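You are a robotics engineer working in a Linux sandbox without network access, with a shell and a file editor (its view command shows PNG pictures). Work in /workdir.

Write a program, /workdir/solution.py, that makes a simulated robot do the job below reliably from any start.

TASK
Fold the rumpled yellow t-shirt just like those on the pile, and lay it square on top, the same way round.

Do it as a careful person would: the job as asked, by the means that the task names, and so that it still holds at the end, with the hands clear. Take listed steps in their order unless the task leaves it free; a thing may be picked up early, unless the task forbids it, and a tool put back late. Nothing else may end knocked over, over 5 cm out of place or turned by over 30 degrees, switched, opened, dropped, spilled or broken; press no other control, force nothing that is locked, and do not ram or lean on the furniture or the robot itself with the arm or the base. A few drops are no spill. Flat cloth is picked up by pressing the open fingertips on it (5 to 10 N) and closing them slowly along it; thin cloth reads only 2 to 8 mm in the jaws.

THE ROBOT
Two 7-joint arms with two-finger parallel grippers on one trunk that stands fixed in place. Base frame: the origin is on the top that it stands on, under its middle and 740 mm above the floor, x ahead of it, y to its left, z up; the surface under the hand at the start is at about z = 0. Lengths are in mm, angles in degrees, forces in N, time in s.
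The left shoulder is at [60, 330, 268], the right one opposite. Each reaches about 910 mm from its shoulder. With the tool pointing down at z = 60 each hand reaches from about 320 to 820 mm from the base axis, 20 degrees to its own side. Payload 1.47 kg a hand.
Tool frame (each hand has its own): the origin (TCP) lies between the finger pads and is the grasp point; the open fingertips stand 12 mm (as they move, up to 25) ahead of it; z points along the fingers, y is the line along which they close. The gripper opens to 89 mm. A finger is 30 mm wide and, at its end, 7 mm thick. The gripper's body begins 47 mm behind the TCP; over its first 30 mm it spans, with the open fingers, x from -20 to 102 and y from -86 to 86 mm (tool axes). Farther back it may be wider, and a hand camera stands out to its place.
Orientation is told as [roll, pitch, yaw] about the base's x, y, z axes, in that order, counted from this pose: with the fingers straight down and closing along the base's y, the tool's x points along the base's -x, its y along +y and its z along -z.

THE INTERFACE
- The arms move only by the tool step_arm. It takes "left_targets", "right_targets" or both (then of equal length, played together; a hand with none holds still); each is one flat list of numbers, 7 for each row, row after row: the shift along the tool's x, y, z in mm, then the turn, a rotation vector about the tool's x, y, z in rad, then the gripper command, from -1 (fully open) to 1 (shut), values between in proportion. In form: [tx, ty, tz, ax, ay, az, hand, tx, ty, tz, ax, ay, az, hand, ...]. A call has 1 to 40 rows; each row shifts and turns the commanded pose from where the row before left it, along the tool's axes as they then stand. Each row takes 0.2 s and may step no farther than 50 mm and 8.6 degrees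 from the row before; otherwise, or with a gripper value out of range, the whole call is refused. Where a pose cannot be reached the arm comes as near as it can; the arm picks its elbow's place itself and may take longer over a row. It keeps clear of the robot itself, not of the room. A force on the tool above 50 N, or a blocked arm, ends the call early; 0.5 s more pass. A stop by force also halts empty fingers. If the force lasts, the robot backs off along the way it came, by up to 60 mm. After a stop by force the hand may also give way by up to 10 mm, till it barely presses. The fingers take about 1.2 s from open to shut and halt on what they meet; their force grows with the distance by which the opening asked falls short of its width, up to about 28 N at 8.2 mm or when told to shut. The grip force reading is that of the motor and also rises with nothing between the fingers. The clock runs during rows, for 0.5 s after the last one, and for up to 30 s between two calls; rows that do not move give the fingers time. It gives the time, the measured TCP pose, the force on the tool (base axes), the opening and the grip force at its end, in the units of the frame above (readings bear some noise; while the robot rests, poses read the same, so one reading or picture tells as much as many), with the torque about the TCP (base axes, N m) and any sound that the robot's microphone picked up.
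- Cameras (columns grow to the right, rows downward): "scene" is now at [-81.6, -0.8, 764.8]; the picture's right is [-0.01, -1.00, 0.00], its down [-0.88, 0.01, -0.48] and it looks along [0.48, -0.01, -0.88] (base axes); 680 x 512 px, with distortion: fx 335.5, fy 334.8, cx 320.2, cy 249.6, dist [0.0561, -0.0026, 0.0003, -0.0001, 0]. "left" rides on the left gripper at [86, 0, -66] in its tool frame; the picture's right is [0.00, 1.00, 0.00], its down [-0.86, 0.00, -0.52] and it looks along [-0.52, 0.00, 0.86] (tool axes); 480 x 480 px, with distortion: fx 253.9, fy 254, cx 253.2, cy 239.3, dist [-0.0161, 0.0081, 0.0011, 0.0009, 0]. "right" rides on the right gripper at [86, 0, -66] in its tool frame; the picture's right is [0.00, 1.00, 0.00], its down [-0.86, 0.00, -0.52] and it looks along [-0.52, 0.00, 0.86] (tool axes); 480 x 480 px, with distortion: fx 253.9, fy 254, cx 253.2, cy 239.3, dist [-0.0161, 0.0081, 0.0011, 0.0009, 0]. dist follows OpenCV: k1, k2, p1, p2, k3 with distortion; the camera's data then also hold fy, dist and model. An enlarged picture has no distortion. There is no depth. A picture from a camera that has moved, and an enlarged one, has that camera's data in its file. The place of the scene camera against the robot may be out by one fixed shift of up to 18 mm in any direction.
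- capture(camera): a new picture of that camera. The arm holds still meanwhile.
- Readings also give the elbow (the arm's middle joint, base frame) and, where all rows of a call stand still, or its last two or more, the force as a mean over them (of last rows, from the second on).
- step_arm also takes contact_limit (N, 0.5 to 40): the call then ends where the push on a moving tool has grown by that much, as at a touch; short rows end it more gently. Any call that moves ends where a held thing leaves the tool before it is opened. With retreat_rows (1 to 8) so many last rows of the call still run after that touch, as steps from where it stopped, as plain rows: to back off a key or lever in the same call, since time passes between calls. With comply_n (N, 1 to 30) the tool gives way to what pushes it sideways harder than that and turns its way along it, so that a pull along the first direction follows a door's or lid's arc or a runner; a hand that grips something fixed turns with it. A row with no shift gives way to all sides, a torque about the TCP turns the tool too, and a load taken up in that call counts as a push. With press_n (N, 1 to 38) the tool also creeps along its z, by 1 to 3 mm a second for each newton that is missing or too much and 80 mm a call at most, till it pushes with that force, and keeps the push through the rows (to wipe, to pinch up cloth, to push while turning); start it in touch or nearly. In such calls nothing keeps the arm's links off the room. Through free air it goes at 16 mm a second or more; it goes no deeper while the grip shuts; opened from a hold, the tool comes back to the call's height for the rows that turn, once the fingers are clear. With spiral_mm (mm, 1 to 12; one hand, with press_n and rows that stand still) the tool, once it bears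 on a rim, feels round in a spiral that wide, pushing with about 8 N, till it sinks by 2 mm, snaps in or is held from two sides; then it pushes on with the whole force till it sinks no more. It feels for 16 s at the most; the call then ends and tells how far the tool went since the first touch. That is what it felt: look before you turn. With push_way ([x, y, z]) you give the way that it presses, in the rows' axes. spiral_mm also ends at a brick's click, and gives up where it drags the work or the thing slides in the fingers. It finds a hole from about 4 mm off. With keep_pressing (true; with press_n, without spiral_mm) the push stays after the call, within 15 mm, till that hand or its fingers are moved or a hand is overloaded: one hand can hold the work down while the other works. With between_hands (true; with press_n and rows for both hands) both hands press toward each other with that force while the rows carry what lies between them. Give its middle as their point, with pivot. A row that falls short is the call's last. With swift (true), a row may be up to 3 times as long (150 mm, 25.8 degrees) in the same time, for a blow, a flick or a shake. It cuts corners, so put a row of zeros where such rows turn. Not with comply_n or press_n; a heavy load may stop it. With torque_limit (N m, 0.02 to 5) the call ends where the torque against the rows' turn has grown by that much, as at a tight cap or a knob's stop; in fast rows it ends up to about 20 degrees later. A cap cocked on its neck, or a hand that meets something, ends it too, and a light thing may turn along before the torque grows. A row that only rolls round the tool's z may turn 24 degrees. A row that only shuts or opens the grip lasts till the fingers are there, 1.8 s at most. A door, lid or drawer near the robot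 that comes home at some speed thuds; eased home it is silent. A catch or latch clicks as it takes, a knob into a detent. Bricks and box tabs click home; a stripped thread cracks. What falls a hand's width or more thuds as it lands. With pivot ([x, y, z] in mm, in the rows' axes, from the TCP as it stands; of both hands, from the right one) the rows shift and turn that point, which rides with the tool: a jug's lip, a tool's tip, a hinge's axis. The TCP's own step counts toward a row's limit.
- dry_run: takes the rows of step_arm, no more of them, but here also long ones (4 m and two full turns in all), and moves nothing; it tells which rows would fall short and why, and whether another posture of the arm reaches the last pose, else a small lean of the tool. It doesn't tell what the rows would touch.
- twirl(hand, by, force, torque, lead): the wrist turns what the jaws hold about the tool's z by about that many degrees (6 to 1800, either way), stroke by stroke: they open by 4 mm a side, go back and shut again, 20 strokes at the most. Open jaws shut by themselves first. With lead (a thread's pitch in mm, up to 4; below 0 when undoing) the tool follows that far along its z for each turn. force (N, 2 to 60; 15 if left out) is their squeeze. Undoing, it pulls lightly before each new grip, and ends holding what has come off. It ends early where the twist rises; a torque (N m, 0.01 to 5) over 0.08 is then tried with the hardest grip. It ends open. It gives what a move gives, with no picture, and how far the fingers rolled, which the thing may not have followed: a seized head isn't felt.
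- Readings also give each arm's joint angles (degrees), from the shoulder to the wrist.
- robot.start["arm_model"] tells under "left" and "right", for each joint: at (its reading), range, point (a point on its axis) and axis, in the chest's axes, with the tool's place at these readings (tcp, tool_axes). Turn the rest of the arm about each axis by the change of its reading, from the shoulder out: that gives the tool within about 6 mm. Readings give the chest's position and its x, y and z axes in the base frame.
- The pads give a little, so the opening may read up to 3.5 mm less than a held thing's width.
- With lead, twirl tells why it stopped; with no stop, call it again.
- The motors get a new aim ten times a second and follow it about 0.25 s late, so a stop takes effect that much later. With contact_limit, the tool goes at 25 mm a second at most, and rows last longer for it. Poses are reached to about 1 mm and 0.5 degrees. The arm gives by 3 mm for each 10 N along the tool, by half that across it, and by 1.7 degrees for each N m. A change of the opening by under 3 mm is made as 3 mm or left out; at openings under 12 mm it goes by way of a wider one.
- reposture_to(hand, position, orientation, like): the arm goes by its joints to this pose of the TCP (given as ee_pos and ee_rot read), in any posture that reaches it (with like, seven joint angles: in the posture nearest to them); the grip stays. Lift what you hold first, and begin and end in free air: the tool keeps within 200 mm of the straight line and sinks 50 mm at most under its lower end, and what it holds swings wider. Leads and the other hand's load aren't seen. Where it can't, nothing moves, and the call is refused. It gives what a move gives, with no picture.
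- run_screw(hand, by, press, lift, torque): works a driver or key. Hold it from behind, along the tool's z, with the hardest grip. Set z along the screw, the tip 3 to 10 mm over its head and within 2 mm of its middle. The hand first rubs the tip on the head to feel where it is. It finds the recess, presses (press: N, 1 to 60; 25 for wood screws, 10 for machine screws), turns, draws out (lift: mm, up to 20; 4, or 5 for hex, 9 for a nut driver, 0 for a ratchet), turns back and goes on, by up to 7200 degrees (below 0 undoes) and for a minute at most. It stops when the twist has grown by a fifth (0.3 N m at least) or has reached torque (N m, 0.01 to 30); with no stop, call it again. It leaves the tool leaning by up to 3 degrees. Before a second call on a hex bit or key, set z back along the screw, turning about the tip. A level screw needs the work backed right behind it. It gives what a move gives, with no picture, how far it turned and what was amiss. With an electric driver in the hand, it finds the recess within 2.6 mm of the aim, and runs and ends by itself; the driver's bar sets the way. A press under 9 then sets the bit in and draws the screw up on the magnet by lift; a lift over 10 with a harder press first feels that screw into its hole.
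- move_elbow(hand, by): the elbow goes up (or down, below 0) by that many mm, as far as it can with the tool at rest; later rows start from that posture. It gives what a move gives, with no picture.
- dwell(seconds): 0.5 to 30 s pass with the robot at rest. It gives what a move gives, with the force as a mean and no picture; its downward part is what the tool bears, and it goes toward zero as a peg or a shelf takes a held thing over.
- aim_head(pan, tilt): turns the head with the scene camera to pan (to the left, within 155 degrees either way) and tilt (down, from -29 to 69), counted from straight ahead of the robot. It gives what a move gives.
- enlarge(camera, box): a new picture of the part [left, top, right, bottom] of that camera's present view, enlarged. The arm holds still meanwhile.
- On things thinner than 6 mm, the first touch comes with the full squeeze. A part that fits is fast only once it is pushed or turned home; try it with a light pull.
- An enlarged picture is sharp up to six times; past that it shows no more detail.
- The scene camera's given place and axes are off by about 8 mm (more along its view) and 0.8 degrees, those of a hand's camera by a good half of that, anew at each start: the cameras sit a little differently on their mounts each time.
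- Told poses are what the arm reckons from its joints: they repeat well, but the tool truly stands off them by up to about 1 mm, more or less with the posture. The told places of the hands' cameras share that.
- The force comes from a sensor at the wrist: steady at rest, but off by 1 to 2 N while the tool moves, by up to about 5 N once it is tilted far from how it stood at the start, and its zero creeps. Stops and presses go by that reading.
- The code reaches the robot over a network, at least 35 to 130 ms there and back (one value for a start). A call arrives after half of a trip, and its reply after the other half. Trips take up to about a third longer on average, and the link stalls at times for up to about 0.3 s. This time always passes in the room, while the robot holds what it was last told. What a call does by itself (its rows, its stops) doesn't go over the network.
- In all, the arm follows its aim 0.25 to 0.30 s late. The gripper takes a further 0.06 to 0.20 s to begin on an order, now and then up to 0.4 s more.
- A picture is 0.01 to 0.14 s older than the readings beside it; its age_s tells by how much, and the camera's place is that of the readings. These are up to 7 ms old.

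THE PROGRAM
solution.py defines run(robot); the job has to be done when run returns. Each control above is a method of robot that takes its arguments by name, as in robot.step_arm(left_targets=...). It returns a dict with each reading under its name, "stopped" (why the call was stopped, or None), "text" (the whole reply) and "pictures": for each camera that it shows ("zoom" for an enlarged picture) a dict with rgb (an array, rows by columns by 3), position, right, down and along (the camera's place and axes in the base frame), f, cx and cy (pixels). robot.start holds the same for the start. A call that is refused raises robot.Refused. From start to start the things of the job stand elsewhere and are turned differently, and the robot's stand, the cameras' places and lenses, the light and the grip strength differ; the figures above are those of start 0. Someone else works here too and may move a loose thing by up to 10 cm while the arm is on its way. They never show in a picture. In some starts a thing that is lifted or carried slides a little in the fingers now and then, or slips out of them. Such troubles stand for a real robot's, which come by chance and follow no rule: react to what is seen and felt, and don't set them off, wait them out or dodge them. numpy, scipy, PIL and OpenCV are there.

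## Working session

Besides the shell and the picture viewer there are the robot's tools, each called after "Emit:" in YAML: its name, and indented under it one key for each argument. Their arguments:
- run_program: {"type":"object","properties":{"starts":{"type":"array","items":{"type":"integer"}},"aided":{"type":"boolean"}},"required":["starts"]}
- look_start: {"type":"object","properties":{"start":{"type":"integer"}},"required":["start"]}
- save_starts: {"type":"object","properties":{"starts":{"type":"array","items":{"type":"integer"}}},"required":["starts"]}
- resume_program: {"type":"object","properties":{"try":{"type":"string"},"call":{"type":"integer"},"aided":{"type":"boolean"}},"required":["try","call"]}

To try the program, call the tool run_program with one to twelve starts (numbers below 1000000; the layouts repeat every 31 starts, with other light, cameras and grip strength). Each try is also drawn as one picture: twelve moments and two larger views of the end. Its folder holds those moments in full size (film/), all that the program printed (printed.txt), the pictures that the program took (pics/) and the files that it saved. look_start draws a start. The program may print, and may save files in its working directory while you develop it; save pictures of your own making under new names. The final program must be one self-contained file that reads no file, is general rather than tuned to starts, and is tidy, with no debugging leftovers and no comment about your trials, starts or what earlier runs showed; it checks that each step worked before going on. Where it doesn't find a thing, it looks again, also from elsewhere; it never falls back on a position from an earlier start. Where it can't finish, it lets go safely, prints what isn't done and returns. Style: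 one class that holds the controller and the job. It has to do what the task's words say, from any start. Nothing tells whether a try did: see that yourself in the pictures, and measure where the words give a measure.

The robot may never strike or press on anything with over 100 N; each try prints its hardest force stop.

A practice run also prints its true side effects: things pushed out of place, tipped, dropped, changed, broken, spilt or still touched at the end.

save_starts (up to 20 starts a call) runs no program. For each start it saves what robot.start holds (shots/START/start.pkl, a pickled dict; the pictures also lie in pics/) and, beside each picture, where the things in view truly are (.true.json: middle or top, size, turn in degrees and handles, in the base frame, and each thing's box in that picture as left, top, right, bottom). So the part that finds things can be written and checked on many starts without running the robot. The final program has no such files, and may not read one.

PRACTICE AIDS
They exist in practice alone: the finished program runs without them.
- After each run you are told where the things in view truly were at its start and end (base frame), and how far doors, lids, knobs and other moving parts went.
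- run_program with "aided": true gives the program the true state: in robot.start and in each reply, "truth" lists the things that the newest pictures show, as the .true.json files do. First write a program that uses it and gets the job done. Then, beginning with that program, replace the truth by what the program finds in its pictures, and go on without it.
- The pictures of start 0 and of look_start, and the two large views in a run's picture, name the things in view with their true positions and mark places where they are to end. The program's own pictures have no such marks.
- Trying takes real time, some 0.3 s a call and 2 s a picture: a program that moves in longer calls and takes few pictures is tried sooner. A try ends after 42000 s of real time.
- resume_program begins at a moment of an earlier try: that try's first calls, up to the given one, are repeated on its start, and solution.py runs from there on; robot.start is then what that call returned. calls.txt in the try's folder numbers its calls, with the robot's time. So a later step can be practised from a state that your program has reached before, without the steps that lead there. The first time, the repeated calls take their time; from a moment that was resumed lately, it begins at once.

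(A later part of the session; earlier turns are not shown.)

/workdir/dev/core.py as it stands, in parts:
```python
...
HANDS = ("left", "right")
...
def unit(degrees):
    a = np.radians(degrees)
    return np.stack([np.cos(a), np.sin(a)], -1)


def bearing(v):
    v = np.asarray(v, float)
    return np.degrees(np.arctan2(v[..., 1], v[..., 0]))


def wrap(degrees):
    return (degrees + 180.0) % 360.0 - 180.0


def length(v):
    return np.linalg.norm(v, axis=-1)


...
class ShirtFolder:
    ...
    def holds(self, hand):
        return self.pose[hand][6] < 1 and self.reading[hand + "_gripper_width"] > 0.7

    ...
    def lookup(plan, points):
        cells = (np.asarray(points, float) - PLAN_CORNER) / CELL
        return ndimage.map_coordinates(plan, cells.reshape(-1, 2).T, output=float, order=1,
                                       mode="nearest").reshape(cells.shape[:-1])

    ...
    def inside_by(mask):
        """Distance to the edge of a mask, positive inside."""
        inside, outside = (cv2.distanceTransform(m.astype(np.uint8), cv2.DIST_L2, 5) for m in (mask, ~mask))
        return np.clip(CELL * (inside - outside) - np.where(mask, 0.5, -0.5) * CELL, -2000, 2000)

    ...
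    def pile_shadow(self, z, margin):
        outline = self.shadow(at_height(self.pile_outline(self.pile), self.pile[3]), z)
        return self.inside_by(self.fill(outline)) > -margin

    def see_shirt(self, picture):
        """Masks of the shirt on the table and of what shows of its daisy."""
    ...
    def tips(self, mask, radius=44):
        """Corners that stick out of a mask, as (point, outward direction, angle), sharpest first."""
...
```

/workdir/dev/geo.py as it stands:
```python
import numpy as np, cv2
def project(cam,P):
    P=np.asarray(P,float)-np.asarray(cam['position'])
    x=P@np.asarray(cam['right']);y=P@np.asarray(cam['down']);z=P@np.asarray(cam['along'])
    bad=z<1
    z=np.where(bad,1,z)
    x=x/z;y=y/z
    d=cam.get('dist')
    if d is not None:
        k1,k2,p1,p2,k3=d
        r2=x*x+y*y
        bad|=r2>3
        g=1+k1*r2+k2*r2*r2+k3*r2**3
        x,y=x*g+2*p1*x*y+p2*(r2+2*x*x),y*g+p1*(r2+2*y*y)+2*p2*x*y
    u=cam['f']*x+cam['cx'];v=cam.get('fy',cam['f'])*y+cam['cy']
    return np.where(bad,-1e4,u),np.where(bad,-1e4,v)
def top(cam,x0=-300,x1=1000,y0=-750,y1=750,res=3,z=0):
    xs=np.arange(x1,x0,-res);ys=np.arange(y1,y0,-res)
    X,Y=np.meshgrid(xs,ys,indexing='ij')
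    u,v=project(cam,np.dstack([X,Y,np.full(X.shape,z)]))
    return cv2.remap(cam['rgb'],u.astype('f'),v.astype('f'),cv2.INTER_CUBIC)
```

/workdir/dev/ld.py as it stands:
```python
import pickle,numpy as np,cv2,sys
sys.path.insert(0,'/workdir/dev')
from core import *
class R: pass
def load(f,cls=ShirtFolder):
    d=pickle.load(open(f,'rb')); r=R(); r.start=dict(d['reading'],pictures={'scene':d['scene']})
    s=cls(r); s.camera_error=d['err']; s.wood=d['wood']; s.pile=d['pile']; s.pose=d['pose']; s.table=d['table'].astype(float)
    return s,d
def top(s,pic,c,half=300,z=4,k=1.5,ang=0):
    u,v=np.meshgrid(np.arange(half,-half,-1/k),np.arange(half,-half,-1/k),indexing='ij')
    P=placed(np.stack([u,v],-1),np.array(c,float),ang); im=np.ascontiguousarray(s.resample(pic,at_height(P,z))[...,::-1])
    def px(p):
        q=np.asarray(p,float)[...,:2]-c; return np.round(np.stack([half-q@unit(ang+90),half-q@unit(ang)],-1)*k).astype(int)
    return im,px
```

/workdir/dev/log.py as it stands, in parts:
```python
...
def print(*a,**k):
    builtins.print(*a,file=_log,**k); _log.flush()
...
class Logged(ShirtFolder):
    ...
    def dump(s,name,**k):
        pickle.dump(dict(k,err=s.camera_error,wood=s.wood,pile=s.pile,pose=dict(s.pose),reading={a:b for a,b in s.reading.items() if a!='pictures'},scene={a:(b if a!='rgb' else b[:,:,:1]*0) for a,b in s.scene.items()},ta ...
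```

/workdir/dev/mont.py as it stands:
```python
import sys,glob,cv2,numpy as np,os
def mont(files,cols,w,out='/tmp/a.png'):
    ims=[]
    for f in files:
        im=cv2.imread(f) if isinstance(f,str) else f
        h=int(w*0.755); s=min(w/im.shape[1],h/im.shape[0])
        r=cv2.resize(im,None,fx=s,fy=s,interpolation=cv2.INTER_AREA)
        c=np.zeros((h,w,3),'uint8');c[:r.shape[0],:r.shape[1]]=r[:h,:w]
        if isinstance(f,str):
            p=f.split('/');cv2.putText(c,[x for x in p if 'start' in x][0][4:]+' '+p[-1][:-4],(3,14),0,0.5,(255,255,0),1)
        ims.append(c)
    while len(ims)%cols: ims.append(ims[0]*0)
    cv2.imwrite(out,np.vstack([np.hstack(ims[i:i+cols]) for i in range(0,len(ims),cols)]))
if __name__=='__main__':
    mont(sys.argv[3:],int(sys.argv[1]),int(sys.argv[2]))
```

View /tmp/b.png

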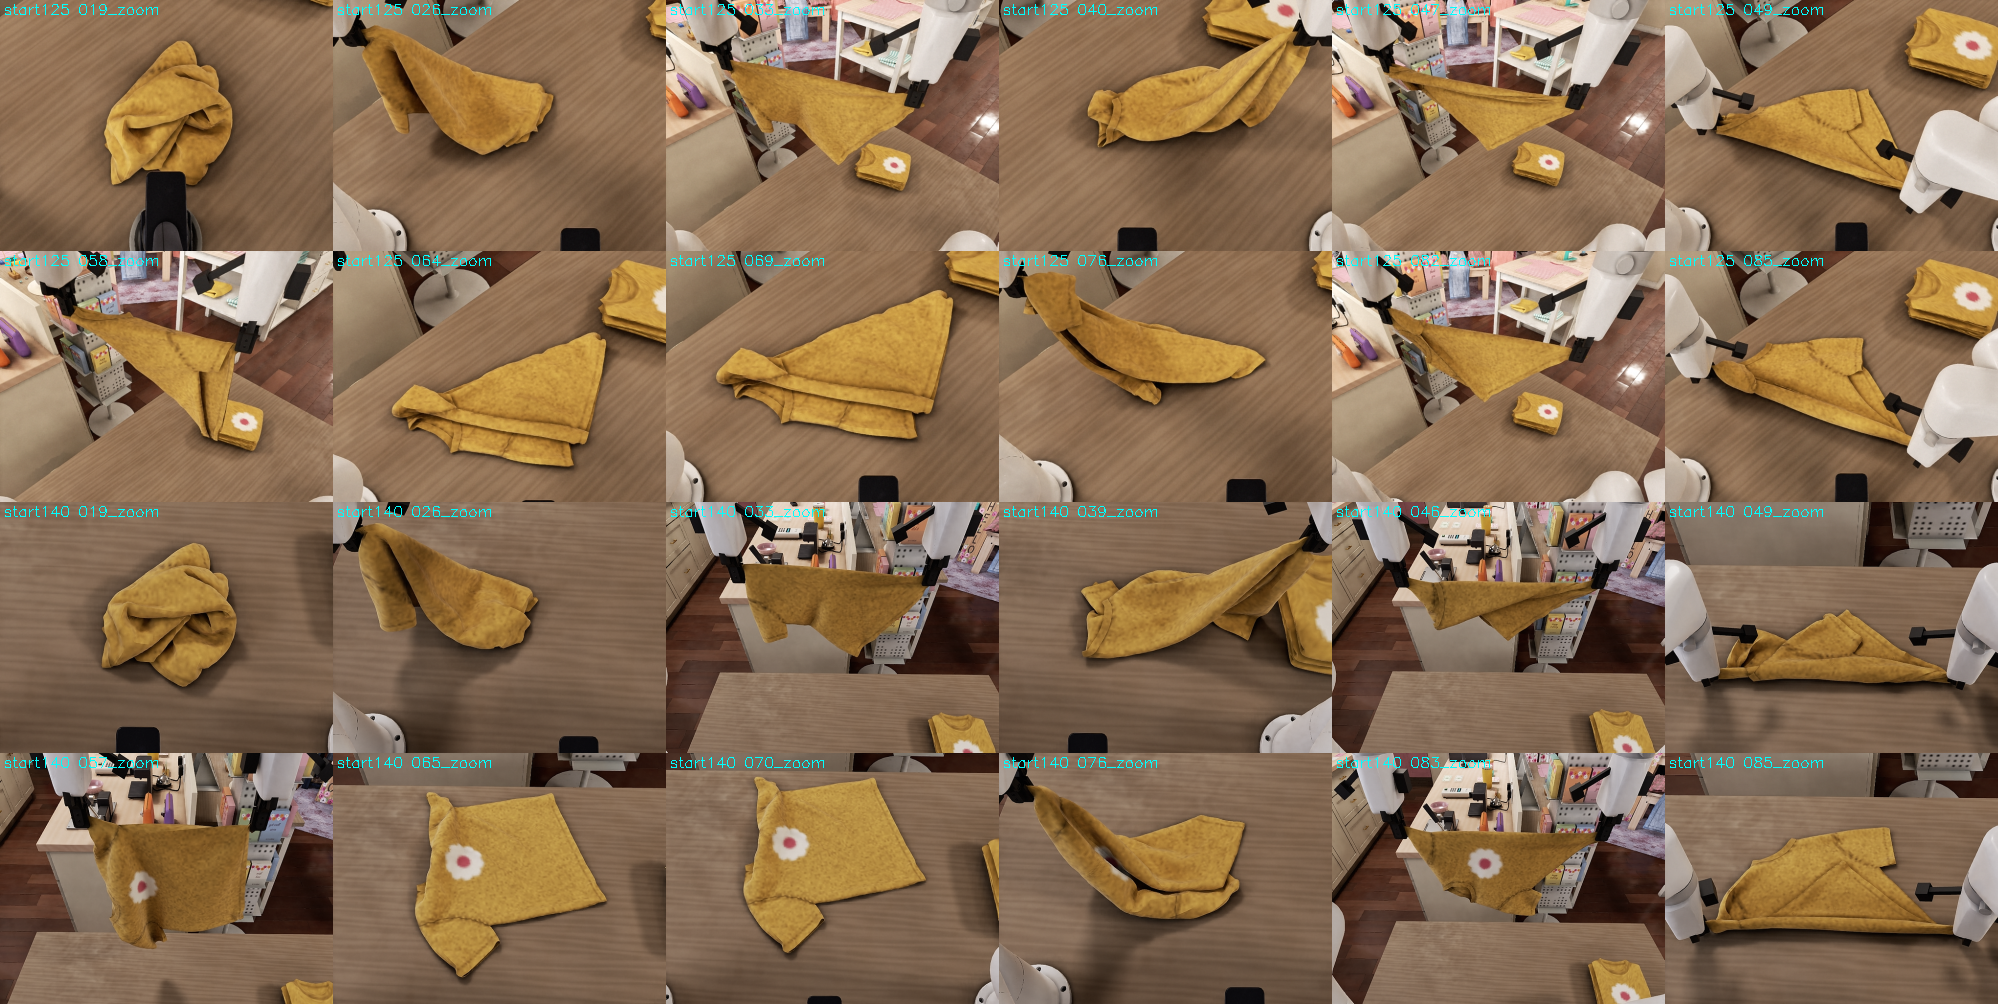

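View /tmp/a.png

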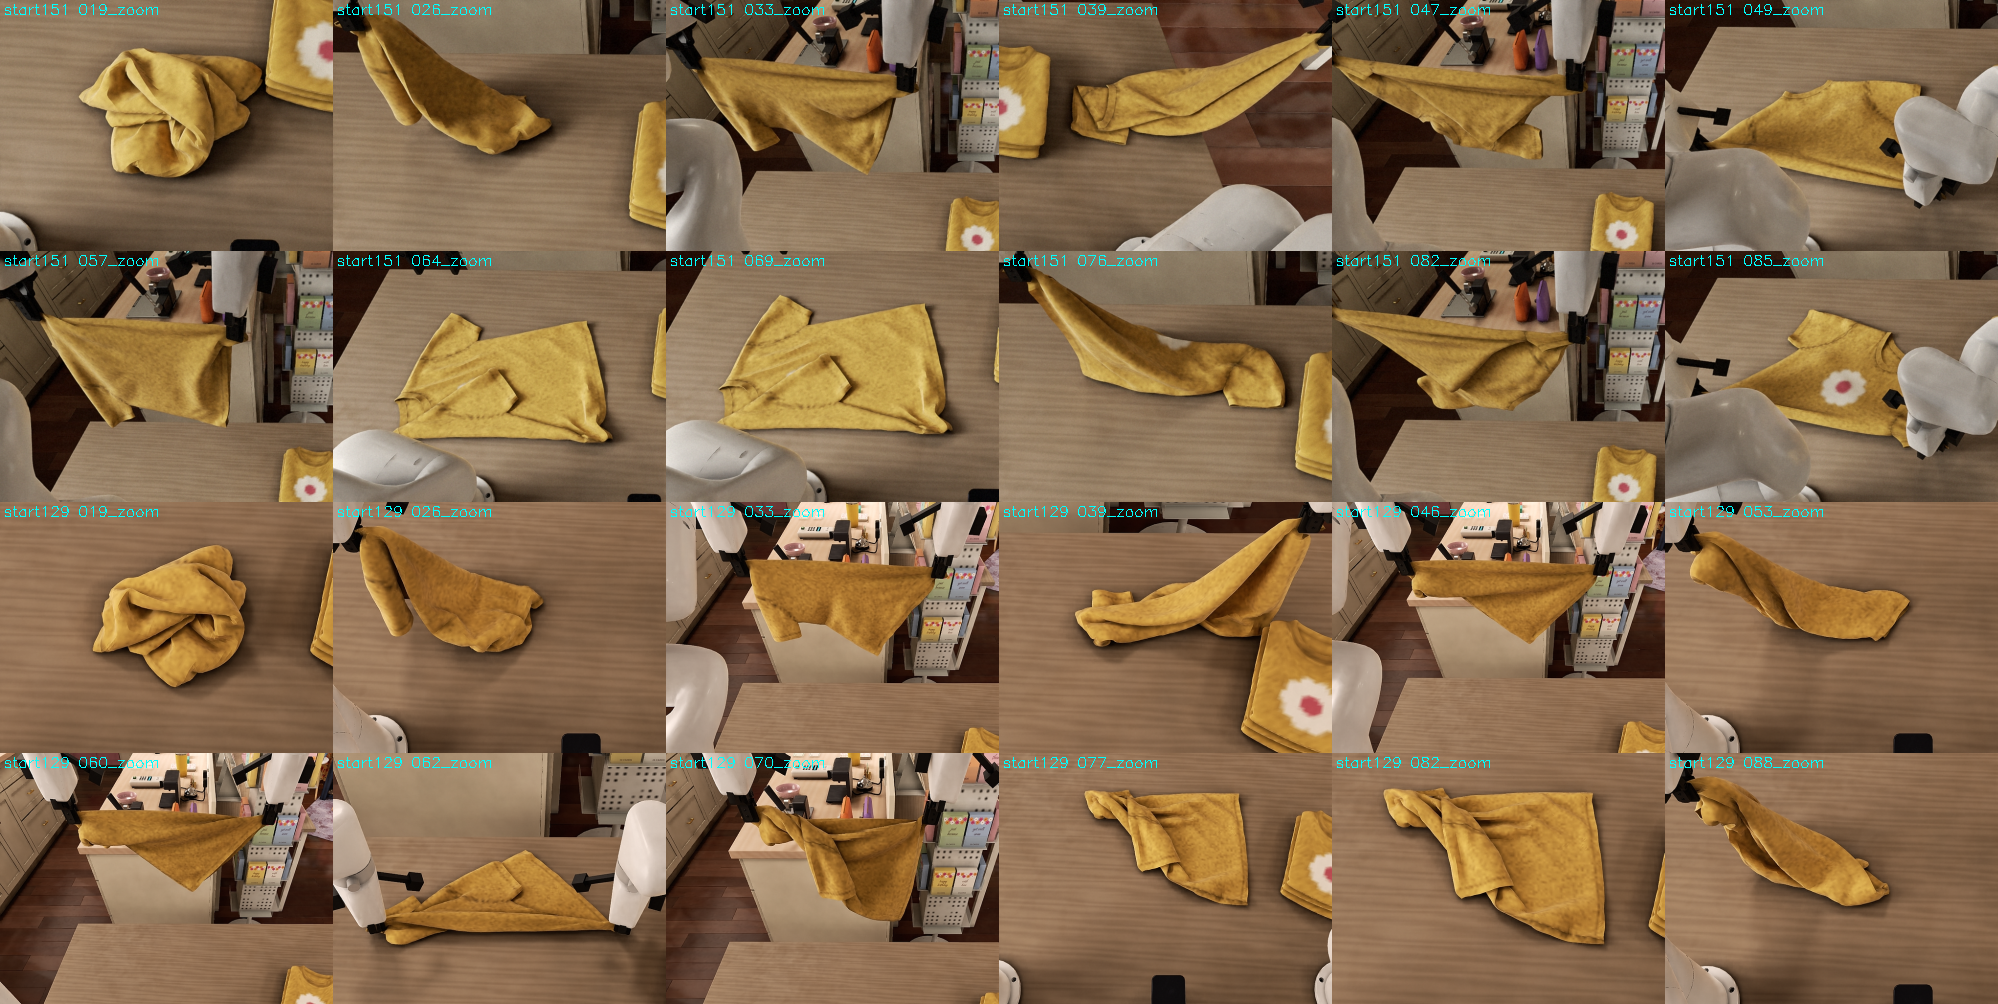

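```bash
cd /workdir/dev; cat k1.py t4.py m2.py kin.py; python3 -c "
import pickle
d=pickle.load(open('/workdir/shots/0/start.pkl','rb'))
print([j['range'] for j in d['arm_model']['left']['joints']] if 'joints' in d['arm_model']['left'] else d['arm_model']['left'])"
```

```text
"""kinematic walk through every stage with ideal cloth"""
import sys,numpy as np,time,builtins
import kin,mock
from scipy.spatial.transform import Rotation as Rot
exec(open('/workdir/dev/core.py').read()+open('/workdir/dev/job.py').read())
class KM(mock.Mock):
    taut=500; stage=''; worst={}
    def step_arm(s,left_targets=None,right_targets=None,swift=False,contact_limit=None,press_n=None,**kw):
        A={h:np.array(v,float).reshape(-1,7) for h,v in(('left',left_targets),('right',right_targets)) if v is not None}
        k=3 if swift else 1
        assert len({len(a) for a in A.values()})==1
        for h,a in A.items():
            if not 1<=len(a)<=40 or np.linalg.norm(a[:,:3],axis=1).max()>50*k or np.degrees(np.linalg.norm(a[:,3:6],axis=1).max())>8.6*k or abs(a[:,6]).max()>1 or not np.isfinite(a).all(): raise mock.Refused('rows '+str(a))
        stop=None; short=set()
        for i in range(len(a)):
            for h,a in A.items():
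                p,R=s.cmd[h]; p,R=p+R@a[i,:3],R@Rot.from_rotvec(a[i,3:6]).as_matrix()
                if press_n and i==0: p=p-[0,0,5]
                s.cmd[h]=p,R
                q=s.q[h].copy(); q[2]*=.85; q,e,an=kin.ik(h,p,R,q,25); s.q[h]=q
                if e>3 or an>2:
                    if h not in short: s.issues.append((s.stage,'short',h[0],np.round(p).tolist(),round(e),round(an),np.round(q).astype(int).tolist()))
                    short.add(h); s.cur[h]=kin.fk(h,q)[:2]
                else: s.cur[h]=p,R
                s.w[h]=max((1-a[i,6])*44.4,4)
            s.clock+=.2
            if contact_limit and np.linalg.norm(s.cur['left'][0]-s.cur['right'][0])>s.taut: stop='taut'; break
        for h in short: s.cmd[h]=s.cur[h]
        s.clock+=.6
        return s.reading(stop)
class K(ShirtFolder):
    def note(s,*w):
        if w[0]=='move' and s.pile is not None:
            n=len(next(iter(w[1].values())))
            g=min(s.clearance(*[s.arm_balls(h,w[1][h][i] if h in w[1] else s.pose[h])[None] for h in HANDS])[0] for i in range(n)) if 'contact_limit' not in w[2] else 99
            if g<-8: s.robot.issues.append((s.robot.stage,'gap',round(g),{h[0]:np.round(p[-1]).astype(int).tolist() for h,p in w[1].items()}))
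        if w[0] in('tuck','stack'): s.costs.append(w[1:3])
    def see_hanging(s): return 450,False
    def look(s,a): return s.cloth,s.cloth
for k in map(int,sys.argv[1:]):
    m=KM(k); s=K(m); s.costs=[]; s.prepare(); t=m.clock
    def st(n): m.stage=n
    try:
      for way in(1,-1):
        st(f'drape{way}'); s.take_corners({h:(np.array([380,120.*SIDE[h]+s.stage[1]*.5]),90*SIDE[h]) for h in HANDS}); m.taut=510; s.hold_up()
        f=s.drape(330,way); s.release(); s.park()
        st(f'hem{way}'); sh=np.r_[placed([300,0],f[:2],f[2]),f[2]+180]; s.take_hem(s.fill(placed(SHIRT,sh[:2],sh[2])),sh,1 if abs(wrap(sh[2]))<90 else -1); m.taut=300; s.hold_up(); s.release(); s.park()
      s.take_corners({h:(np.array([380,160.*SIDE[h]+s.stage[1]*.5]),135*SIDE[h]) for h in HANDS}); s.hold_up()
      st('swap'); s.cloth=None; f,b=s.place_to_swap(-s.way); s.lay_by_hem(f,-s.way,SWAP_RUN,b)
      st('retake'); s.take_hem(s.fill(placed(SHIRT,f[:2],f[2])),f,s.way); s.hold_up()
      st('lay'); f=s.place_to_fold(); s.lay_by_hem(f,s.way,SHIRT_DROP+15)
      st('tuck1'); s.tuck_side(f,1,[86,86],14); st('tuck2'); s.tuck_side(f,-1,[-83,-83],4)
      st('stack'); s.stack(np.r_[placed([208,0],f[:2],f[2]),f[2]],177)
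    except Lost as e: m.issues.append((m.stage,'LOST',str(e)))
    print('==',k,'way',s.way,'t',round(t),round(m.clock),s.costs,'pile err',(s.pile[:3]-m.pile).round(1))
    for i in m.issues: print('    ',*i)
    sys.stdout.flush()
import pickle,numpy as np,time,cv2,sys
exec(open('/workdir/dev/core.py').read()+open('/workdir/dev/job.py').read())
L=pickle.load(open('/workdir/dev/layouts.pkl','rb'))
class R: pass
def setup(k):
    r=R(); r.start={'pictures':{'scene':{'position':np.array([-70,0,775.])}}}
    s=ShirtFolder(r); s.table=np.full(PLAN_SHAPE,500.)
    T=np.array(L[k]['table']); c=T.mean(0)
    for a,b in zip(T,np.roll(T,-1,0)):
        n=unit(bearing(b-a)+90); n*=np.sign(n@(a-c)); s.table=np.minimum(s.table,(a-s.grid)@n)
    s.pile=np.r_[L[k]['pile'],55]; s.map_room()
    for h in HANDS: s.pose[h]=s.parked(h)
    return s,T
if __name__=='__main__':
  ims=[];out={}
  for k in range(31):
    s,T=setup(k); N=[]; s.note=lambda *w:N.append(w); t=time.time()
    A=s.place_to_fold(); t1=time.time(); B=s.place_to_swap(-s.way)[0]; N[1:]=[min(N[1:],key=lambda n:n[2])]; t2=time.time(); C=s.place_to_drape(510,310,1); D=s.place_to_drape(510,310,-1); E=[s.place_to_draw(h) for h in HANDS]
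    out[k]=A
    print(k,s.way,*[f"{a} {n[1].astype(int).tolist()} {int(n[3].min())}@{n[3].argmin()}" for a,n in zip(('fold','swap','far','near','dl','dr'),N)])
    im=np.full((250,330,3),255,'uint8'); px=lambda P:np.round(np.c_[165-np.array(P)[:,1]/4,215-np.array(P)[:,0]/4]).astype('int32')
    cv2.polylines(im,[px(T)],True,(0,0,0)); cv2.fillPoly(im,[px(placed(FOLDED_OUTLINE*PILE_SIZE,s.pile[:2],s.pile[2]))],(0,200,255))
    cv2.line(im,*map(tuple,px(placed([[0,0],[110,0]],s.pile[:2],s.pile[2]))),(0,0,0))
    cv2.polylines(im,[px(placed(SHIRT,A[:2],A[2]))],True,(255,0,0),2)
    cv2.polylines(im,[px(placed([[260,150],[0,150],[0,-150],[260,-150]],B[:2],B[2]))],False,(0,0,255))
    for F,col in((D,(0,160,0)),): cv2.polylines(im,[px(placed([[0,255],[310,160],[310,-160],[0,-255]],F[:2],F[2]))],True,col)
    for F in E: cv2.arrowedLine(im,*map(tuple,px(placed([[0,0],[330,0]],F[:2],F[2]))),(200,0,200))
    for p in([60,330],[60,-330],[10,0]): cv2.circle(im,tuple(px([p])[0]),16,(100,100,100),-1)
    cv2.putText(im,str(k),(3,20),0,.7,(0,0,0),2); ims.append(im)
  ims+=[ims[0]*0]*5
  cv2.imwrite('/tmp/a.png',np.vstack([np.hstack(ims[i:i+6]) for i in range(0,36,6)]))
  pickle.dump(out,open('/tmp/fold.pkl','wb'))
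  print(t1-t,t2-t1)
import mock,sys,os,runpy,shutil,numpy as np,traceback
st=int(sys.argv[1]); out=f'/tmp/mock/start{st}'; shutil.rmtree(out,ignore_errors=True); os.makedirs(out); os.chdir(out)
G={}; exec(open('/workdir/solution.py').read().replace('> 478','> 400'),G)
if len(sys.argv)>2:
    m=mock.Mock(st,out,flat=np.array([400,0,0.])); s=G['Logged'](m); s.prepare()
    c,d=s.look(G['placed'](G['SHIRT'],np.array([185,0]),0)); sh,ok=s.flat_frame(c,d,np.array([185,0,0.])); print(sh,ok)
    for f in (lambda:s.stack(*s.measure_strip(s.tuck_sides(sh),sh)),lambda:s.stack(np.r_[sh[:2]+[208,0],0],177),s.check_stack,s.take_off_pile,s.put_down,s.take_tip,s.put_down):
        try: f()
        except G['Lost'] as e: print('lost',e)
else:
    m=mock.Mock(st,out); G['run'](m)
print(m.clock,len(m.issues))
import numpy as np,pickle
from scipy.spatial.transform import Rotation as Rot
R0=np.diag([-1.,1,-1])
def rpy(r,p,y): return Rot.from_euler('xyz',[r,p,y],degrees=True).as_matrix()@R0
M=pickle.load(open('/workdir/shots/0/start.pkl','rb'))['arm_model']
CH=np.array([0,0,268.])
def rod(a,t):
    K=np.array([[0,-a[2],a[1]],[a[2],0,-a[0]],[-a[1],a[0],0]]);return np.eye(3)+np.sin(t)*K+(1-np.cos(t))*K@K
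def fk(h,q):
    m=M[h];R=np.eye(3);t=np.zeros(3);A=[];P=[]
    for a,p,d in zip(np.array(m['axis']),np.array(m['point']),np.radians(np.array(q)-m['at'])):
        a=a/np.linalg.norm(a)
        A.append(R@a);P.append(R@p+t+CH);Q=rod(a,d)
        t=t+R@(p-Q@p);R=R@Q
    return R@m['tcp']+t+CH,R@np.array(m['tool_axes']).T,np.array(A),np.array(P)
def ik(h,p,R,q,it=60):
    q=np.array(q,float);lo,hi=np.array(M[h]['range']).T
    for i in range(it):
        x,Q,A,P=fk(h,q)
        e=np.r_[(p-x)/300,Rot.from_matrix(R@Q.T).as_rotvec()]
        if np.abs(e).max()<1e-3:break
        J=np.vstack([np.cross(A,x-P).T/300,A.T])
        w=np.ones(7)
        for k in range(2):
            dq=np.degrees(w*((J*w).T@np.linalg.solve((J*w)@(J*w).T+1e-3*np.eye(6),e)))
            w=np.where(((q>=hi-1)&(dq>0))|((q<=lo+1)&(dq<0)),0,w)
        dq*=min(1,10/max(np.abs(dq).max(),1e-9))
        q=np.clip(q+dq,lo+1,hi-1)
    x,Q,A,P=fk(h,q)
    return q,np.linalg.norm(x-p),np.degrees(Rot.from_matrix(R@Q.T).magnitude())
if __name__=='__main__':
    q0=M['left']['at']
    print(fk('left',[96.8, -8.0, -38.6, 137.7, -6.9, 49.0, -116.9])[0])
    for pitch,yaw in((0,0),(-30,-30),(-60,-30),(-90,-30)):
      print(pitch,yaw,'max z at rows x, cols y')
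      for x in(250,350,450,550,650):
        row=[]
        for y in(300,150,0,-150,-300):
            best=-1;q=q0
            for z in range(20,1100,40):
                q,e,a=ik('left',np.array([x,y,z]),rpy(0,pitch,yaw),q)
                if e<2 and a<1:best=z
            row.append(best)
        print(x,row)
{'at': [84.3, -32.83, -51.5, 125.46, -25.77, 77.74, -136.36], 'range': [[-175.0, 175.0], [-116.0, 118.0], [-175.0, 175.0], [-3.0, 181.0], [-175.0, 175.0], [-95.0, 178.0], [-175.0, 175.0]], 'point': [[60.0, 330.0, 0.0], [60.0, 330.0, 0.0], [44.2, 488.0, 246.2], [87.8, 464.8, 264.0], [364.2, 248.2, 259.4], [364.2, 248.2, 259.4], [419.3, 195.9, 162.4]], 'axis': [[0.0, 0.0, -1.0], [0.9951, 0.0993, 0.0], [0.0538, -0.5394, -0.8403], [0.5542, 0.7162, -0.4242], [-0.7078, 0.6736, 0.2126], [0.6895, 0.7243, 0.0007], [-0.0003, -0.0007, 1.0]], 'slides': [False, False, False, False, False, False, False], 'tcp': [419.3, 196.0, 12.6], 'tool_axes': [[-1.0, -0.0008, -0.0003], [-0.0008, 1.0, 0.0007], [0.0003, 0.0007, -1.0]]}
```

```bash
cd /workdir/dev; cat mock.py; grep -h "^dry" ../runs/016_start1{26,27,34}/log.txt | cut -c1-260 | head -30
```

```text
"""crude offline stand-in for the robot: for catching logic / reach bugs only"""
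import numpy as np,cv2,pickle,json,sys,os
from scipy.spatial.transform import Rotation as Rot
from scipy.spatial import Delaunay
import kin
from geo import project
HALF=np.array([[0,0],[0,150],[270,146],[255,205],[355,232],[402,150],[430,62],[412,0]],float)
if os.path.exists('/workdir/dev/half.npy'): HALF=np.load('/workdir/dev/half.npy')
POLY=np.vstack([HALF[1:],HALF[-2:0:-1]*[1,-1]])
def mesh(h=26):
    B=[]
    for a,b in zip(POLY,np.roll(POLY,-1,0)):
        n=max(1,int(round(np.linalg.norm(b-a)/h))); B+=[a+(b-a)*k/n for k in range(n)]
    c=POLY.astype('f')
    I=[(x,y+(h/2 if i%2 else 0)) for i,x in enumerate(np.arange(0,460,h*.87)) for y in np.arange(-260,261,h)]
    V=np.array(B+[p for p in I if cv2.pointPolygonTest(c,tuple(map(float,p)),True)>h*.55])
    T=Delaunay(V).simplices
    T=np.array([t for t in T if cv2.pointPolygonTest(c,tuple(map(float,V[t].mean(0))),True)>1])
    E={}
    for t in T:
        for k in range(3): E.setdefault(tuple(sorted((t[k],t[k-1]))),[]).append(t[k-2])
    return V,T,np.array(list(E)),np.array([v for v in E.values() if len(v)==2])
def layouts():
    return pickle.load(open('/workdir/dev/layouts.pkl','rb'))
class Refused(Exception): pass
class Mock:
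    Refused=Refused
    def __init__(s,start,out=None,flat=None):
        s.out=out; s.n=0; s.clock=0; s.rng=np.random.default_rng(start); s.issues=[]
        st=pickle.load(open(f'/workdir/shots/{start%31}/start.pkl','rb')); L=layouts()[start%31]
        s.tablepoly,s.pile,heap=L['table'],L['pile'].copy(),L['heap']
        s.cam={k:v for k,v in st['pictures']['scene'].items() if k!='rgb'}
        s.err=np.r_[s.rng.normal(0,7,3),s.rng.normal(0,.008,3)]
        s.q={h:np.array(st[h+'_joint angles']) for h in('left','right')}
        s.cmd={h:kin.fk(h,s.q[h])[:2] for h in s.q}; s.cur=dict(s.cmd); s.w={h:88.8 for h in s.q}; s.held={h:None for h in s.q}; s.F={h:np.zeros(3) for h in s.q}
        s.V,s.T,s.E,s.B=mesh(); V=s.V
        s.rest=np.linalg.norm(V[s.E[:,0]]-V[s.E[:,1]],axis=1); s.brest=np.linalg.norm(V[s.B[:,0]]-V[s.B[:,1]],axis=1)
        s.A=np.zeros((len(V),len(s.E)),'f'); s.A[s.E[:,0],np.arange(len(s.E))]=1; s.A[s.E[:,1],np.arange(len(s.E))]=-1
        from scipy.sparse import csr_matrix
        s.A=csr_matrix(s.A)
        s.key=[np.argmin(np.linalg.norm(V-p,axis=1)) for p in(HALF[1],HALF[1]*[1,-1],HALF[4],HALF[4]*[1,-1],HALF[-1])]
        s.land=np.zeros(len(V))
        from scipy.sparse.csgraph import shortest_path
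        s.G=np.linalg.norm(V[:,None]-V,axis=-1)
        if flat is None:
            U=V-[215,0]; tri=lambda x,a:np.abs((x-a)%(4*a)-2*a)-a
            X=np.c_[tri(U[:,0]+.3*U[:,1],85),tri(U[:,1]-.2*U[:,0]+20,80)]; X[:,0]+=np.maximum(0,40-s.G[s.key[4]]*.6)*np.sign(X[s.key[4],0])
            a=np.arctan2(*(heap[1]-heap[0])[::-1])-np.arctan2(*X[s.key[4]][::-1])
            X=X@np.array([[np.cos(a),np.sin(a)],[-np.sin(a),np.cos(a)]])+heap[0]; s.awake=0
        else:
            a=np.radians(flat[2]); X=((V-[215,0])*[1,-1])@np.array([[np.cos(a),np.sin(a)],[-np.sin(a),np.cos(a)]])+flat[:2]; s.awake=0
        s.X=np.c_[X,np.full(len(V),2.)]; s.vel=s.X*0
        s.start=s.reading(); s.start['pictures']={'scene':s.render(s.cam)}; s.start['arm_model']=st['arm_model']
    def floor(s,X):
        a=np.radians(s.pile[2]); d=(X[:,:2]-s.pile[:2])@np.array([[np.cos(a),-np.sin(a)],[np.sin(a),np.cos(a)]])
        return np.where((abs(d[:,0])<112)&(abs(d[:,1])<92)&(X[:,2]>40),64,2.)
    def sim(s,old,dur):
        s.clock+=dur
        if any(v is not None for v in s.held.values()): s.awake=1.
        if s.awake<=0: return
        s.awake-=dur; n=int(round(dur/.01)); dt=.01
        for k in range(n):
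            t=(k+1)/n; s.vel[:,2]-=9810*dt*.6; s.vel*=.96; P=s.X+s.vel*dt; pins=[]
            fl=s.floor(s.X)
            for h,v in s.held.items():
                if v is not None:
                    p=old[h][0]*(1-t)+s.cur[h][0]*t; R=old[h][1]*(1-t)+s.cur[h][1]*t
                    pins.append((v[0],p+v[1]@R.T))
            touch=P[:,2]<=fl; P[touch,:2]=s.X[touch,:2]; base=P.copy()
            for it in range(14):
                d=P[s.E[:,0]]-P[s.E[:,1]]; l=np.sqrt((d*d).sum(1))+1e-6
                c=(l-s.rest)/l; c=np.where(c<0,c*.3,c)
                P-=.33*(s.A@(d*c[:,None]))
                for i,x in pins:
                    if it%4==1:
                        d=P-x[0]; l=np.linalg.norm(d,axis=1)+1e-6; P=x[0]+d*np.minimum(1,(s.G[i[0]]*1.01+8)/l)[:,None]
                    P[i]=x
                P[:,2]=np.maximum(P[:,2],fl)
            on=P[:,2]<=fl+.01
            for i,x in pins: on[i]=False
            m=P[on,:2]-s.X[on,:2]; l=np.linalg.norm(m,axis=1,keepdims=True)+1e-9; P[on,:2]=s.X[on,:2]+m*np.maximum(0,1-.5/l)
            s.land[P[:,2]>fl+15]=s.clock+t*dur
            s.vel=(P-s.X)/dt; s.vel[on]*=.3; s.X=P
    def truth(s):
        K=np.round(s.X[s.key]).tolist()
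        return [{'name':'daisy t-shirt','centre':np.round(s.X.mean(0)).tolist(),'own_corners':K[:4],'neck':K[4],'lies_open':0},{'name':'folded daisy t-shirt','centre':[*s.pile[:2],52],'yaw':s.pile[2]-90}]
    def reading(s,stopped=None):
        r={'stopped':stopped,'text':'','pictures':{},'clock':round(s.clock,1),'truth':s.truth()}
        for h in s.q:
            p,R=s.cur[h]
            r.update({h+'_ee_pos':np.round(p,1).tolist(),h+'_ee_rot':Rot.from_matrix(R@kin.R0).as_euler('xyz',degrees=True).tolist(),h+'_wrist_force':s.F[h].tolist(),h+'_gripper_width':round(s.w[h],1),h+'_finger_force':0,h+'_joint angles':s.q[h].tolist(),h+'_elbow':kin.fk(h,s.q[h])[3][3].tolist()})
        return r
    def issue(s,*a): s.issues.append(a); print('MOCK!',round(s.clock,1),*a)
    def step_arm(s,left_targets=None,right_targets=None,swift=False,contact_limit=None,press_n=None,**kw):
        A={h:np.array(v,float).reshape(-1,7) for h,v in(('left',left_targets),('right',right_targets)) if v is not None}
        k=3 if swift else 1
        assert len({len(a) for a in A.values()})==1
        for h,a in A.items():
            if not 1<=len(a)<=40 or np.linalg.norm(a[:,:3],axis=1).max()>50*k or np.degrees(np.linalg.norm(a[:,3:6],axis=1).max())>8.6*k or abs(a[:,6]).max()>1 or not np.isfinite(a).all(): raise Refused('rows '+str(a))
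        stop=None; short=set()
        for i in range(len(a)):
            old=dict(s.cur)
            for h,a in A.items():
                p,R=s.cmd[h]; p,R=p+R@a[i,:3],R@Rot.from_rotvec(a[i,3:6]).as_matrix()
                s.F[h]=np.zeros(3)
                if press_n: p=np.r_[p[:2],s.floor(np.array([[*p[:2],100.]]))[0]+24]; s.F[h]=np.array([0,0,press_n*1.])
                s.cmd[h]=p,R
                q=s.q[h].copy(); q[2]*=.85; q,e,an=kin.ik(h,p,R,q,25); s.q[h]=q
                if e>3 or an>2:
                    if h not in short: s.issue('short',h,np.round(p),round(e),round(an),np.round(q))
                    short.add(h); s.cur[h]=kin.fk(h,q)[:2]
                else: s.cur[h]=p,R
                p,R=s.cur[h]; w=(1-a[i,6])*44.4; d=(s.X-p)@R
                if p[2]<20: s.issue('low',h,p)
                if contact_limit and p[2]-24<s.floor(np.array([[*p[:2],100.]]))[0]+1: stop='touch'
                if w<5 and s.w[h]>=5 and s.held[h] is None:
                    j=np.flatnonzero((abs(d[:,0])<20)&(abs(d[:,1])<24)&(d[:,2]<36)&(d[:,2]>-30))
                    if len(j): j=j[np.argsort(np.linalg.norm(d[j,:2],axis=1))]; s.held[h]=j,d[j]*[1,.6,1]
                if w>=8: s.held[h]=None
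                s.w[h]=max(w,4 if s.held[h] is not None else 0)
            if all(v is not None for v in s.held.values()):
                over=np.linalg.norm(s.cur['left'][0]-s.cur['right'][0])-s.G[np.ix_(s.held['left'][0],s.held['right'][0])].min()-15
                if over>0 and contact_limit: stop='taut'
                if over>75: s.issue('overstretched',round(over))
            s.sim(old,.2)
            if s.check: s.check(s)
            if stop: break
        for h in short: s.cmd[h]=s.cur[h]
        s.sim(s.cur,.5); s.clock+=.1
        return s.reading(stop)
    check=None
    def dry_run(s,**kw): return {'text':'ok'}
    def dwell(s,seconds): s.sim(s.cur,seconds); return s.reading()
    def reposture_to(s,hand,position,orientation,like):
        s.cmd[hand]=s.cur[hand]=np.array(position,float),kin.rpy(*orientation); s.q[hand]=kin.ik(hand,*s.cur[hand],like)[0]; s.clock+=3; return s.reading()
    def aim_head(s,pan,tilt):
        R=Rot.from_euler('ZY',[pan,tilt],degrees=True).as_matrix()
        s.cam.update(along=R[:,0],right=-R[:,1],down=-R[:,2],position=np.array([-70,0,775.])); return s.reading()
    def render(s,cam):
        c=dict(cam); R=Rot.from_rotvec(s.err[3:]); c['position']=cam['position']+s.err[:3]
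        for k in('right','down','along'): c[k]=R.apply(cam[k])
        im=np.zeros((512,680,3),'uint8'); im[:]=(80,42,30); items=[]
        def px(P): return np.round(np.clip(np.stack(project(c,P),-1),-5000,5000)*16).astype('int32')
        def poly(P,col,hull=False):
            p=px(P); cv2.fillPoly(im,[cv2.convexHull(p) if hull else p],col,cv2.LINE_AA,4)
        T=np.vstack([np.linspace(a,b,12) for a,b in zip(s.tablepoly,np.roll(s.tablepoly,-1,0))]); poly(np.c_[T,np.zeros(len(T))],(160,128,98))
        a=np.radians(s.pile[2]); M=np.array([[np.cos(a),np.sin(a)],[-np.sin(a),np.cos(a)]])
        O=np.array([[-.5,-.5],[.43,-.5],[.5,-.3],[.5,.3],[.43,.5],[-.5,.5]])*[216,175]@M+s.pile[:2]
        poly(np.vstack([np.c_[O,[z]*6] for z in(8,55)]),(190,145,48),True)
        ring=np.c_[np.cos(t:=np.linspace(0,6.28,20)),np.sin(t)]
        for r,col in((52,(205,200,190)),(17,(175,60,70))): poly(np.c_[(ring*r+[-46,0])@M+s.pile[:2],[55]*20],col)
        X=s.X; N=np.cross(X[s.T[:,1]]-X[s.T[:,0]],X[s.T[:,2]]-X[s.T[:,0]]); C=X[s.T].mean(1); front=((c['position']-C)*N).sum(1)>0
        U=s.V[s.T].mean(1); r=np.linalg.norm(U-[290,0],axis=1); P=px(X)
        for i in range(len(s.T)):
            col=(190,145,48)
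            if front[i] and r[i]<52: col=(205,200,190) if r[i]>17 else (175,60,70)
            items.append((np.linalg.norm(C[i]-c['position']) if C[i,2]>75 else 5000-s.land[s.T[i]].mean(),P[s.T[i]],col))
        for h in s.q:
            p,R=s.cur[h]; Pj=kin.fk(h,s.q[h])[3]; w=s.w[h]/2
            box=lambda lo,hi:p+np.array([[x,y,z] for x in(lo[0],hi[0]) for y in(lo[1],hi[1]) for z in(lo[2],hi[2])])@R.T
            for lo,hi,col in(((-15,w,-47),(15,w+7,24.5),(20,20,20)),((-15,-w-7,-47),(15,-w,24.5),(20,20,20)),((-28,-40,-230),(28,40,-47),(200,200,200)),((72,-15,-85),(100,15,-55),(20,20,20))):
                b=box(lo,hi); items.append((np.linalg.norm(b.mean(0)-c['position']),cv2.convexHull(px(b)),col))
            for a,b in((p-247*R[:,2],Pj[4]),(Pj[4],Pj[3]),(Pj[3],Pj[0]),(Pj[0],Pj[0]*[1,1,0])):
                for x in np.linspace(a,b,9):
                    if (x-c['position'])@c['along']>120: items.append((np.linalg.norm(x-c['position']),px(x+52*(ring[:,:1]*c['right']+ring[:,1:]*c['down'])),(200,200,200)))
        for d,p,col in sorted(items,key=lambda t:-t[0]): cv2.fillPoly(im,[p],col,cv2.LINE_8,4)
        s.n+=1
        if s.out: cv2.imwrite(f'{s.out}/{s.n:03d}.png',im[...,::-1])
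        return dict(cam,rgb=im)
    def capture(s,camera):
        r=s.reading(); r['pictures']={camera:s.render(s.cam)}; return r
    def enlarge(s,camera,box):
        assert box[0]>=0 and box[1]>=0 and box[2]<=680 and box[3]<=512 and box[2]>box[0] and box[3]>box[1],box
        k=min(680/(box[2]-box[0]),512/(box[3]-box[1])); c={a:b for a,b in s.cam.items() if a not in('dist','fy')}
        c.update(f=c['f']*k,cx=340+(c['cx']-(box[0]+box[2])/2)*k,cy=256+(c['cy']-(box[1]+box[3])/2)*k)
        r=s.reading(); r['pictures']={'zoom':s.render(c)}; return r
if __name__=='__main__':
    import shutil,runpy,time
    for st in map(int,sys.argv[1:]):
        out=f'/tmp/mock/start{st}'; shutil.rmtree(out,ignore_errors=True); os.makedirs(out); os.chdir(out)
        m=Mock(st,out); t=time.time(); runpy.run_path('/workdir/solution.py')['run'](m)
        print('== start',st,'clock',round(m.clock),'issues',len(m.issues),'real',round(time.time()-t))
dry every row is in reach
dry every row is in reach
dry every row is in reach
```

```bash
cd /workdir/dev; cat > h1.py <<'E'
import re,glob,pickle,sys,numpy as np,cv2
exec(open('core.py').read()+open('job.py').read())
import ld
D=[]
for r in sorted(glob.glob('../runs/016_start*')):
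    last=None;hang=''
    for l in open(r+'/log.txt'):
        if l.startswith('dump L'): last=l.split()[1]
        if l.startswith('hanging'): hang=' '.join(l.split()[1:3])
        if l.startswith('match'):
            s,d=ld.load(f'{r}/{last}.pkl',ShirtFolder)
            cloth,daisy=s.see_shirt(d['pic'])
            c=s.grid[cloth].mean(0); im,px=ld.top(s,d['pic'],c,300,k=.55)
            D.append(dict(name=r[-3:]+last,hang=hang,cloth=cloth,hidden=s.hidden(),im=im,c=c,f=f'{r}/{last}.pkl'))
pickle.dump(D,open('/tmp/drapes.pkl','wb')); print(len(D))
E
python3 h1.py
cat > h2.py <<'E'
import pickle,sys,numpy as np,cv2
exec(open('core.py').read()+open('job.py').read())
import ld
def hems(self,cloth):
    depth,hidden=self.inside_by(cloth),self.hidden()|self.pile_shadow(4.0,14)
    free=[tip for tip in self.tips(cloth) if not self.lookup(hidden,tip[0]+10*unit(tip[1]))]
    held=[(self.pose[h][:2],None,h) for h in HANDS if self.holds(h)]
    free=[t for t in free if all(length(t[0]-h[0])>70 for h in held)]
    out=[]
    for a,b in itertools.combinations(free+held,2):
        if a[1] is None: continue
        d=length(b[0]-a[0]); line=bearing(b[0]-a[0])
        if not 250<d<350: continue
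        P=np.linspace(a[0],b[0],21)[2:-2]; P=P[self.lookup(hidden,P)<.5]
        dep=self.lookup(depth,P)
        out.append((a,b,d,np.abs(dep).mean(),np.abs(dep).max(),abs(wrap(a[1]-line)),None if b[1] is None else abs(wrap(b[1]-line-180))))
    return free,held,out
ims=[]
for e in pickle.load(open('/tmp/drapes.pkl','rb')):
    s,d=ld.load(e['f'],ShirtFolder); im=e['im'].copy(); c=e['c']
    px=lambda p:tuple(np.round(np.array([300-(p[1]-c[1]),300-(p[0]-c[0])])*.55).astype(int).tolist())
    free,held,out=hems(s,e['cloth'])
    for t in free: cv2.circle(im,px(t[0]),3,(0,0,255),-1)
    for t in held: cv2.circle(im,px(t[0]),4,(255,0,0),-1)
    y=30
    for a,b,dd,m,mx,an,bn in out:
        if m>16: continue
        cv2.line(im,px(a[0]),px(b[0]),(0,255,0),1); cv2.putText(im,f"{dd:.0f} m{m:.0f} x{mx:.0f} a{a[2]:.0f}/{an:.0f}"+('' if bn is None else f" b{b[2]:.0f}/{bn:.0f}"),(3,y),0,.45,(255,255,255),1); y+=15
    cv2.putText(im,e['name']+' '+e['hang'],(3,13),0,.45,(255,255,0),1); ims.append(im)
from mont import mont
n=int(sys.argv[1]); ims=ims[n*24:n*24+24]
while len(ims)%6: ims.append(ims[0]*0)
cv2.imwrite(f'/tmp/d{n}.png',np.vstack([np.hstack(ims[i:i+6]) for i in range(0,len(ims),6)]))
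E
python3 h2.py 0; python3 h2.py 1
```

```text
33
```

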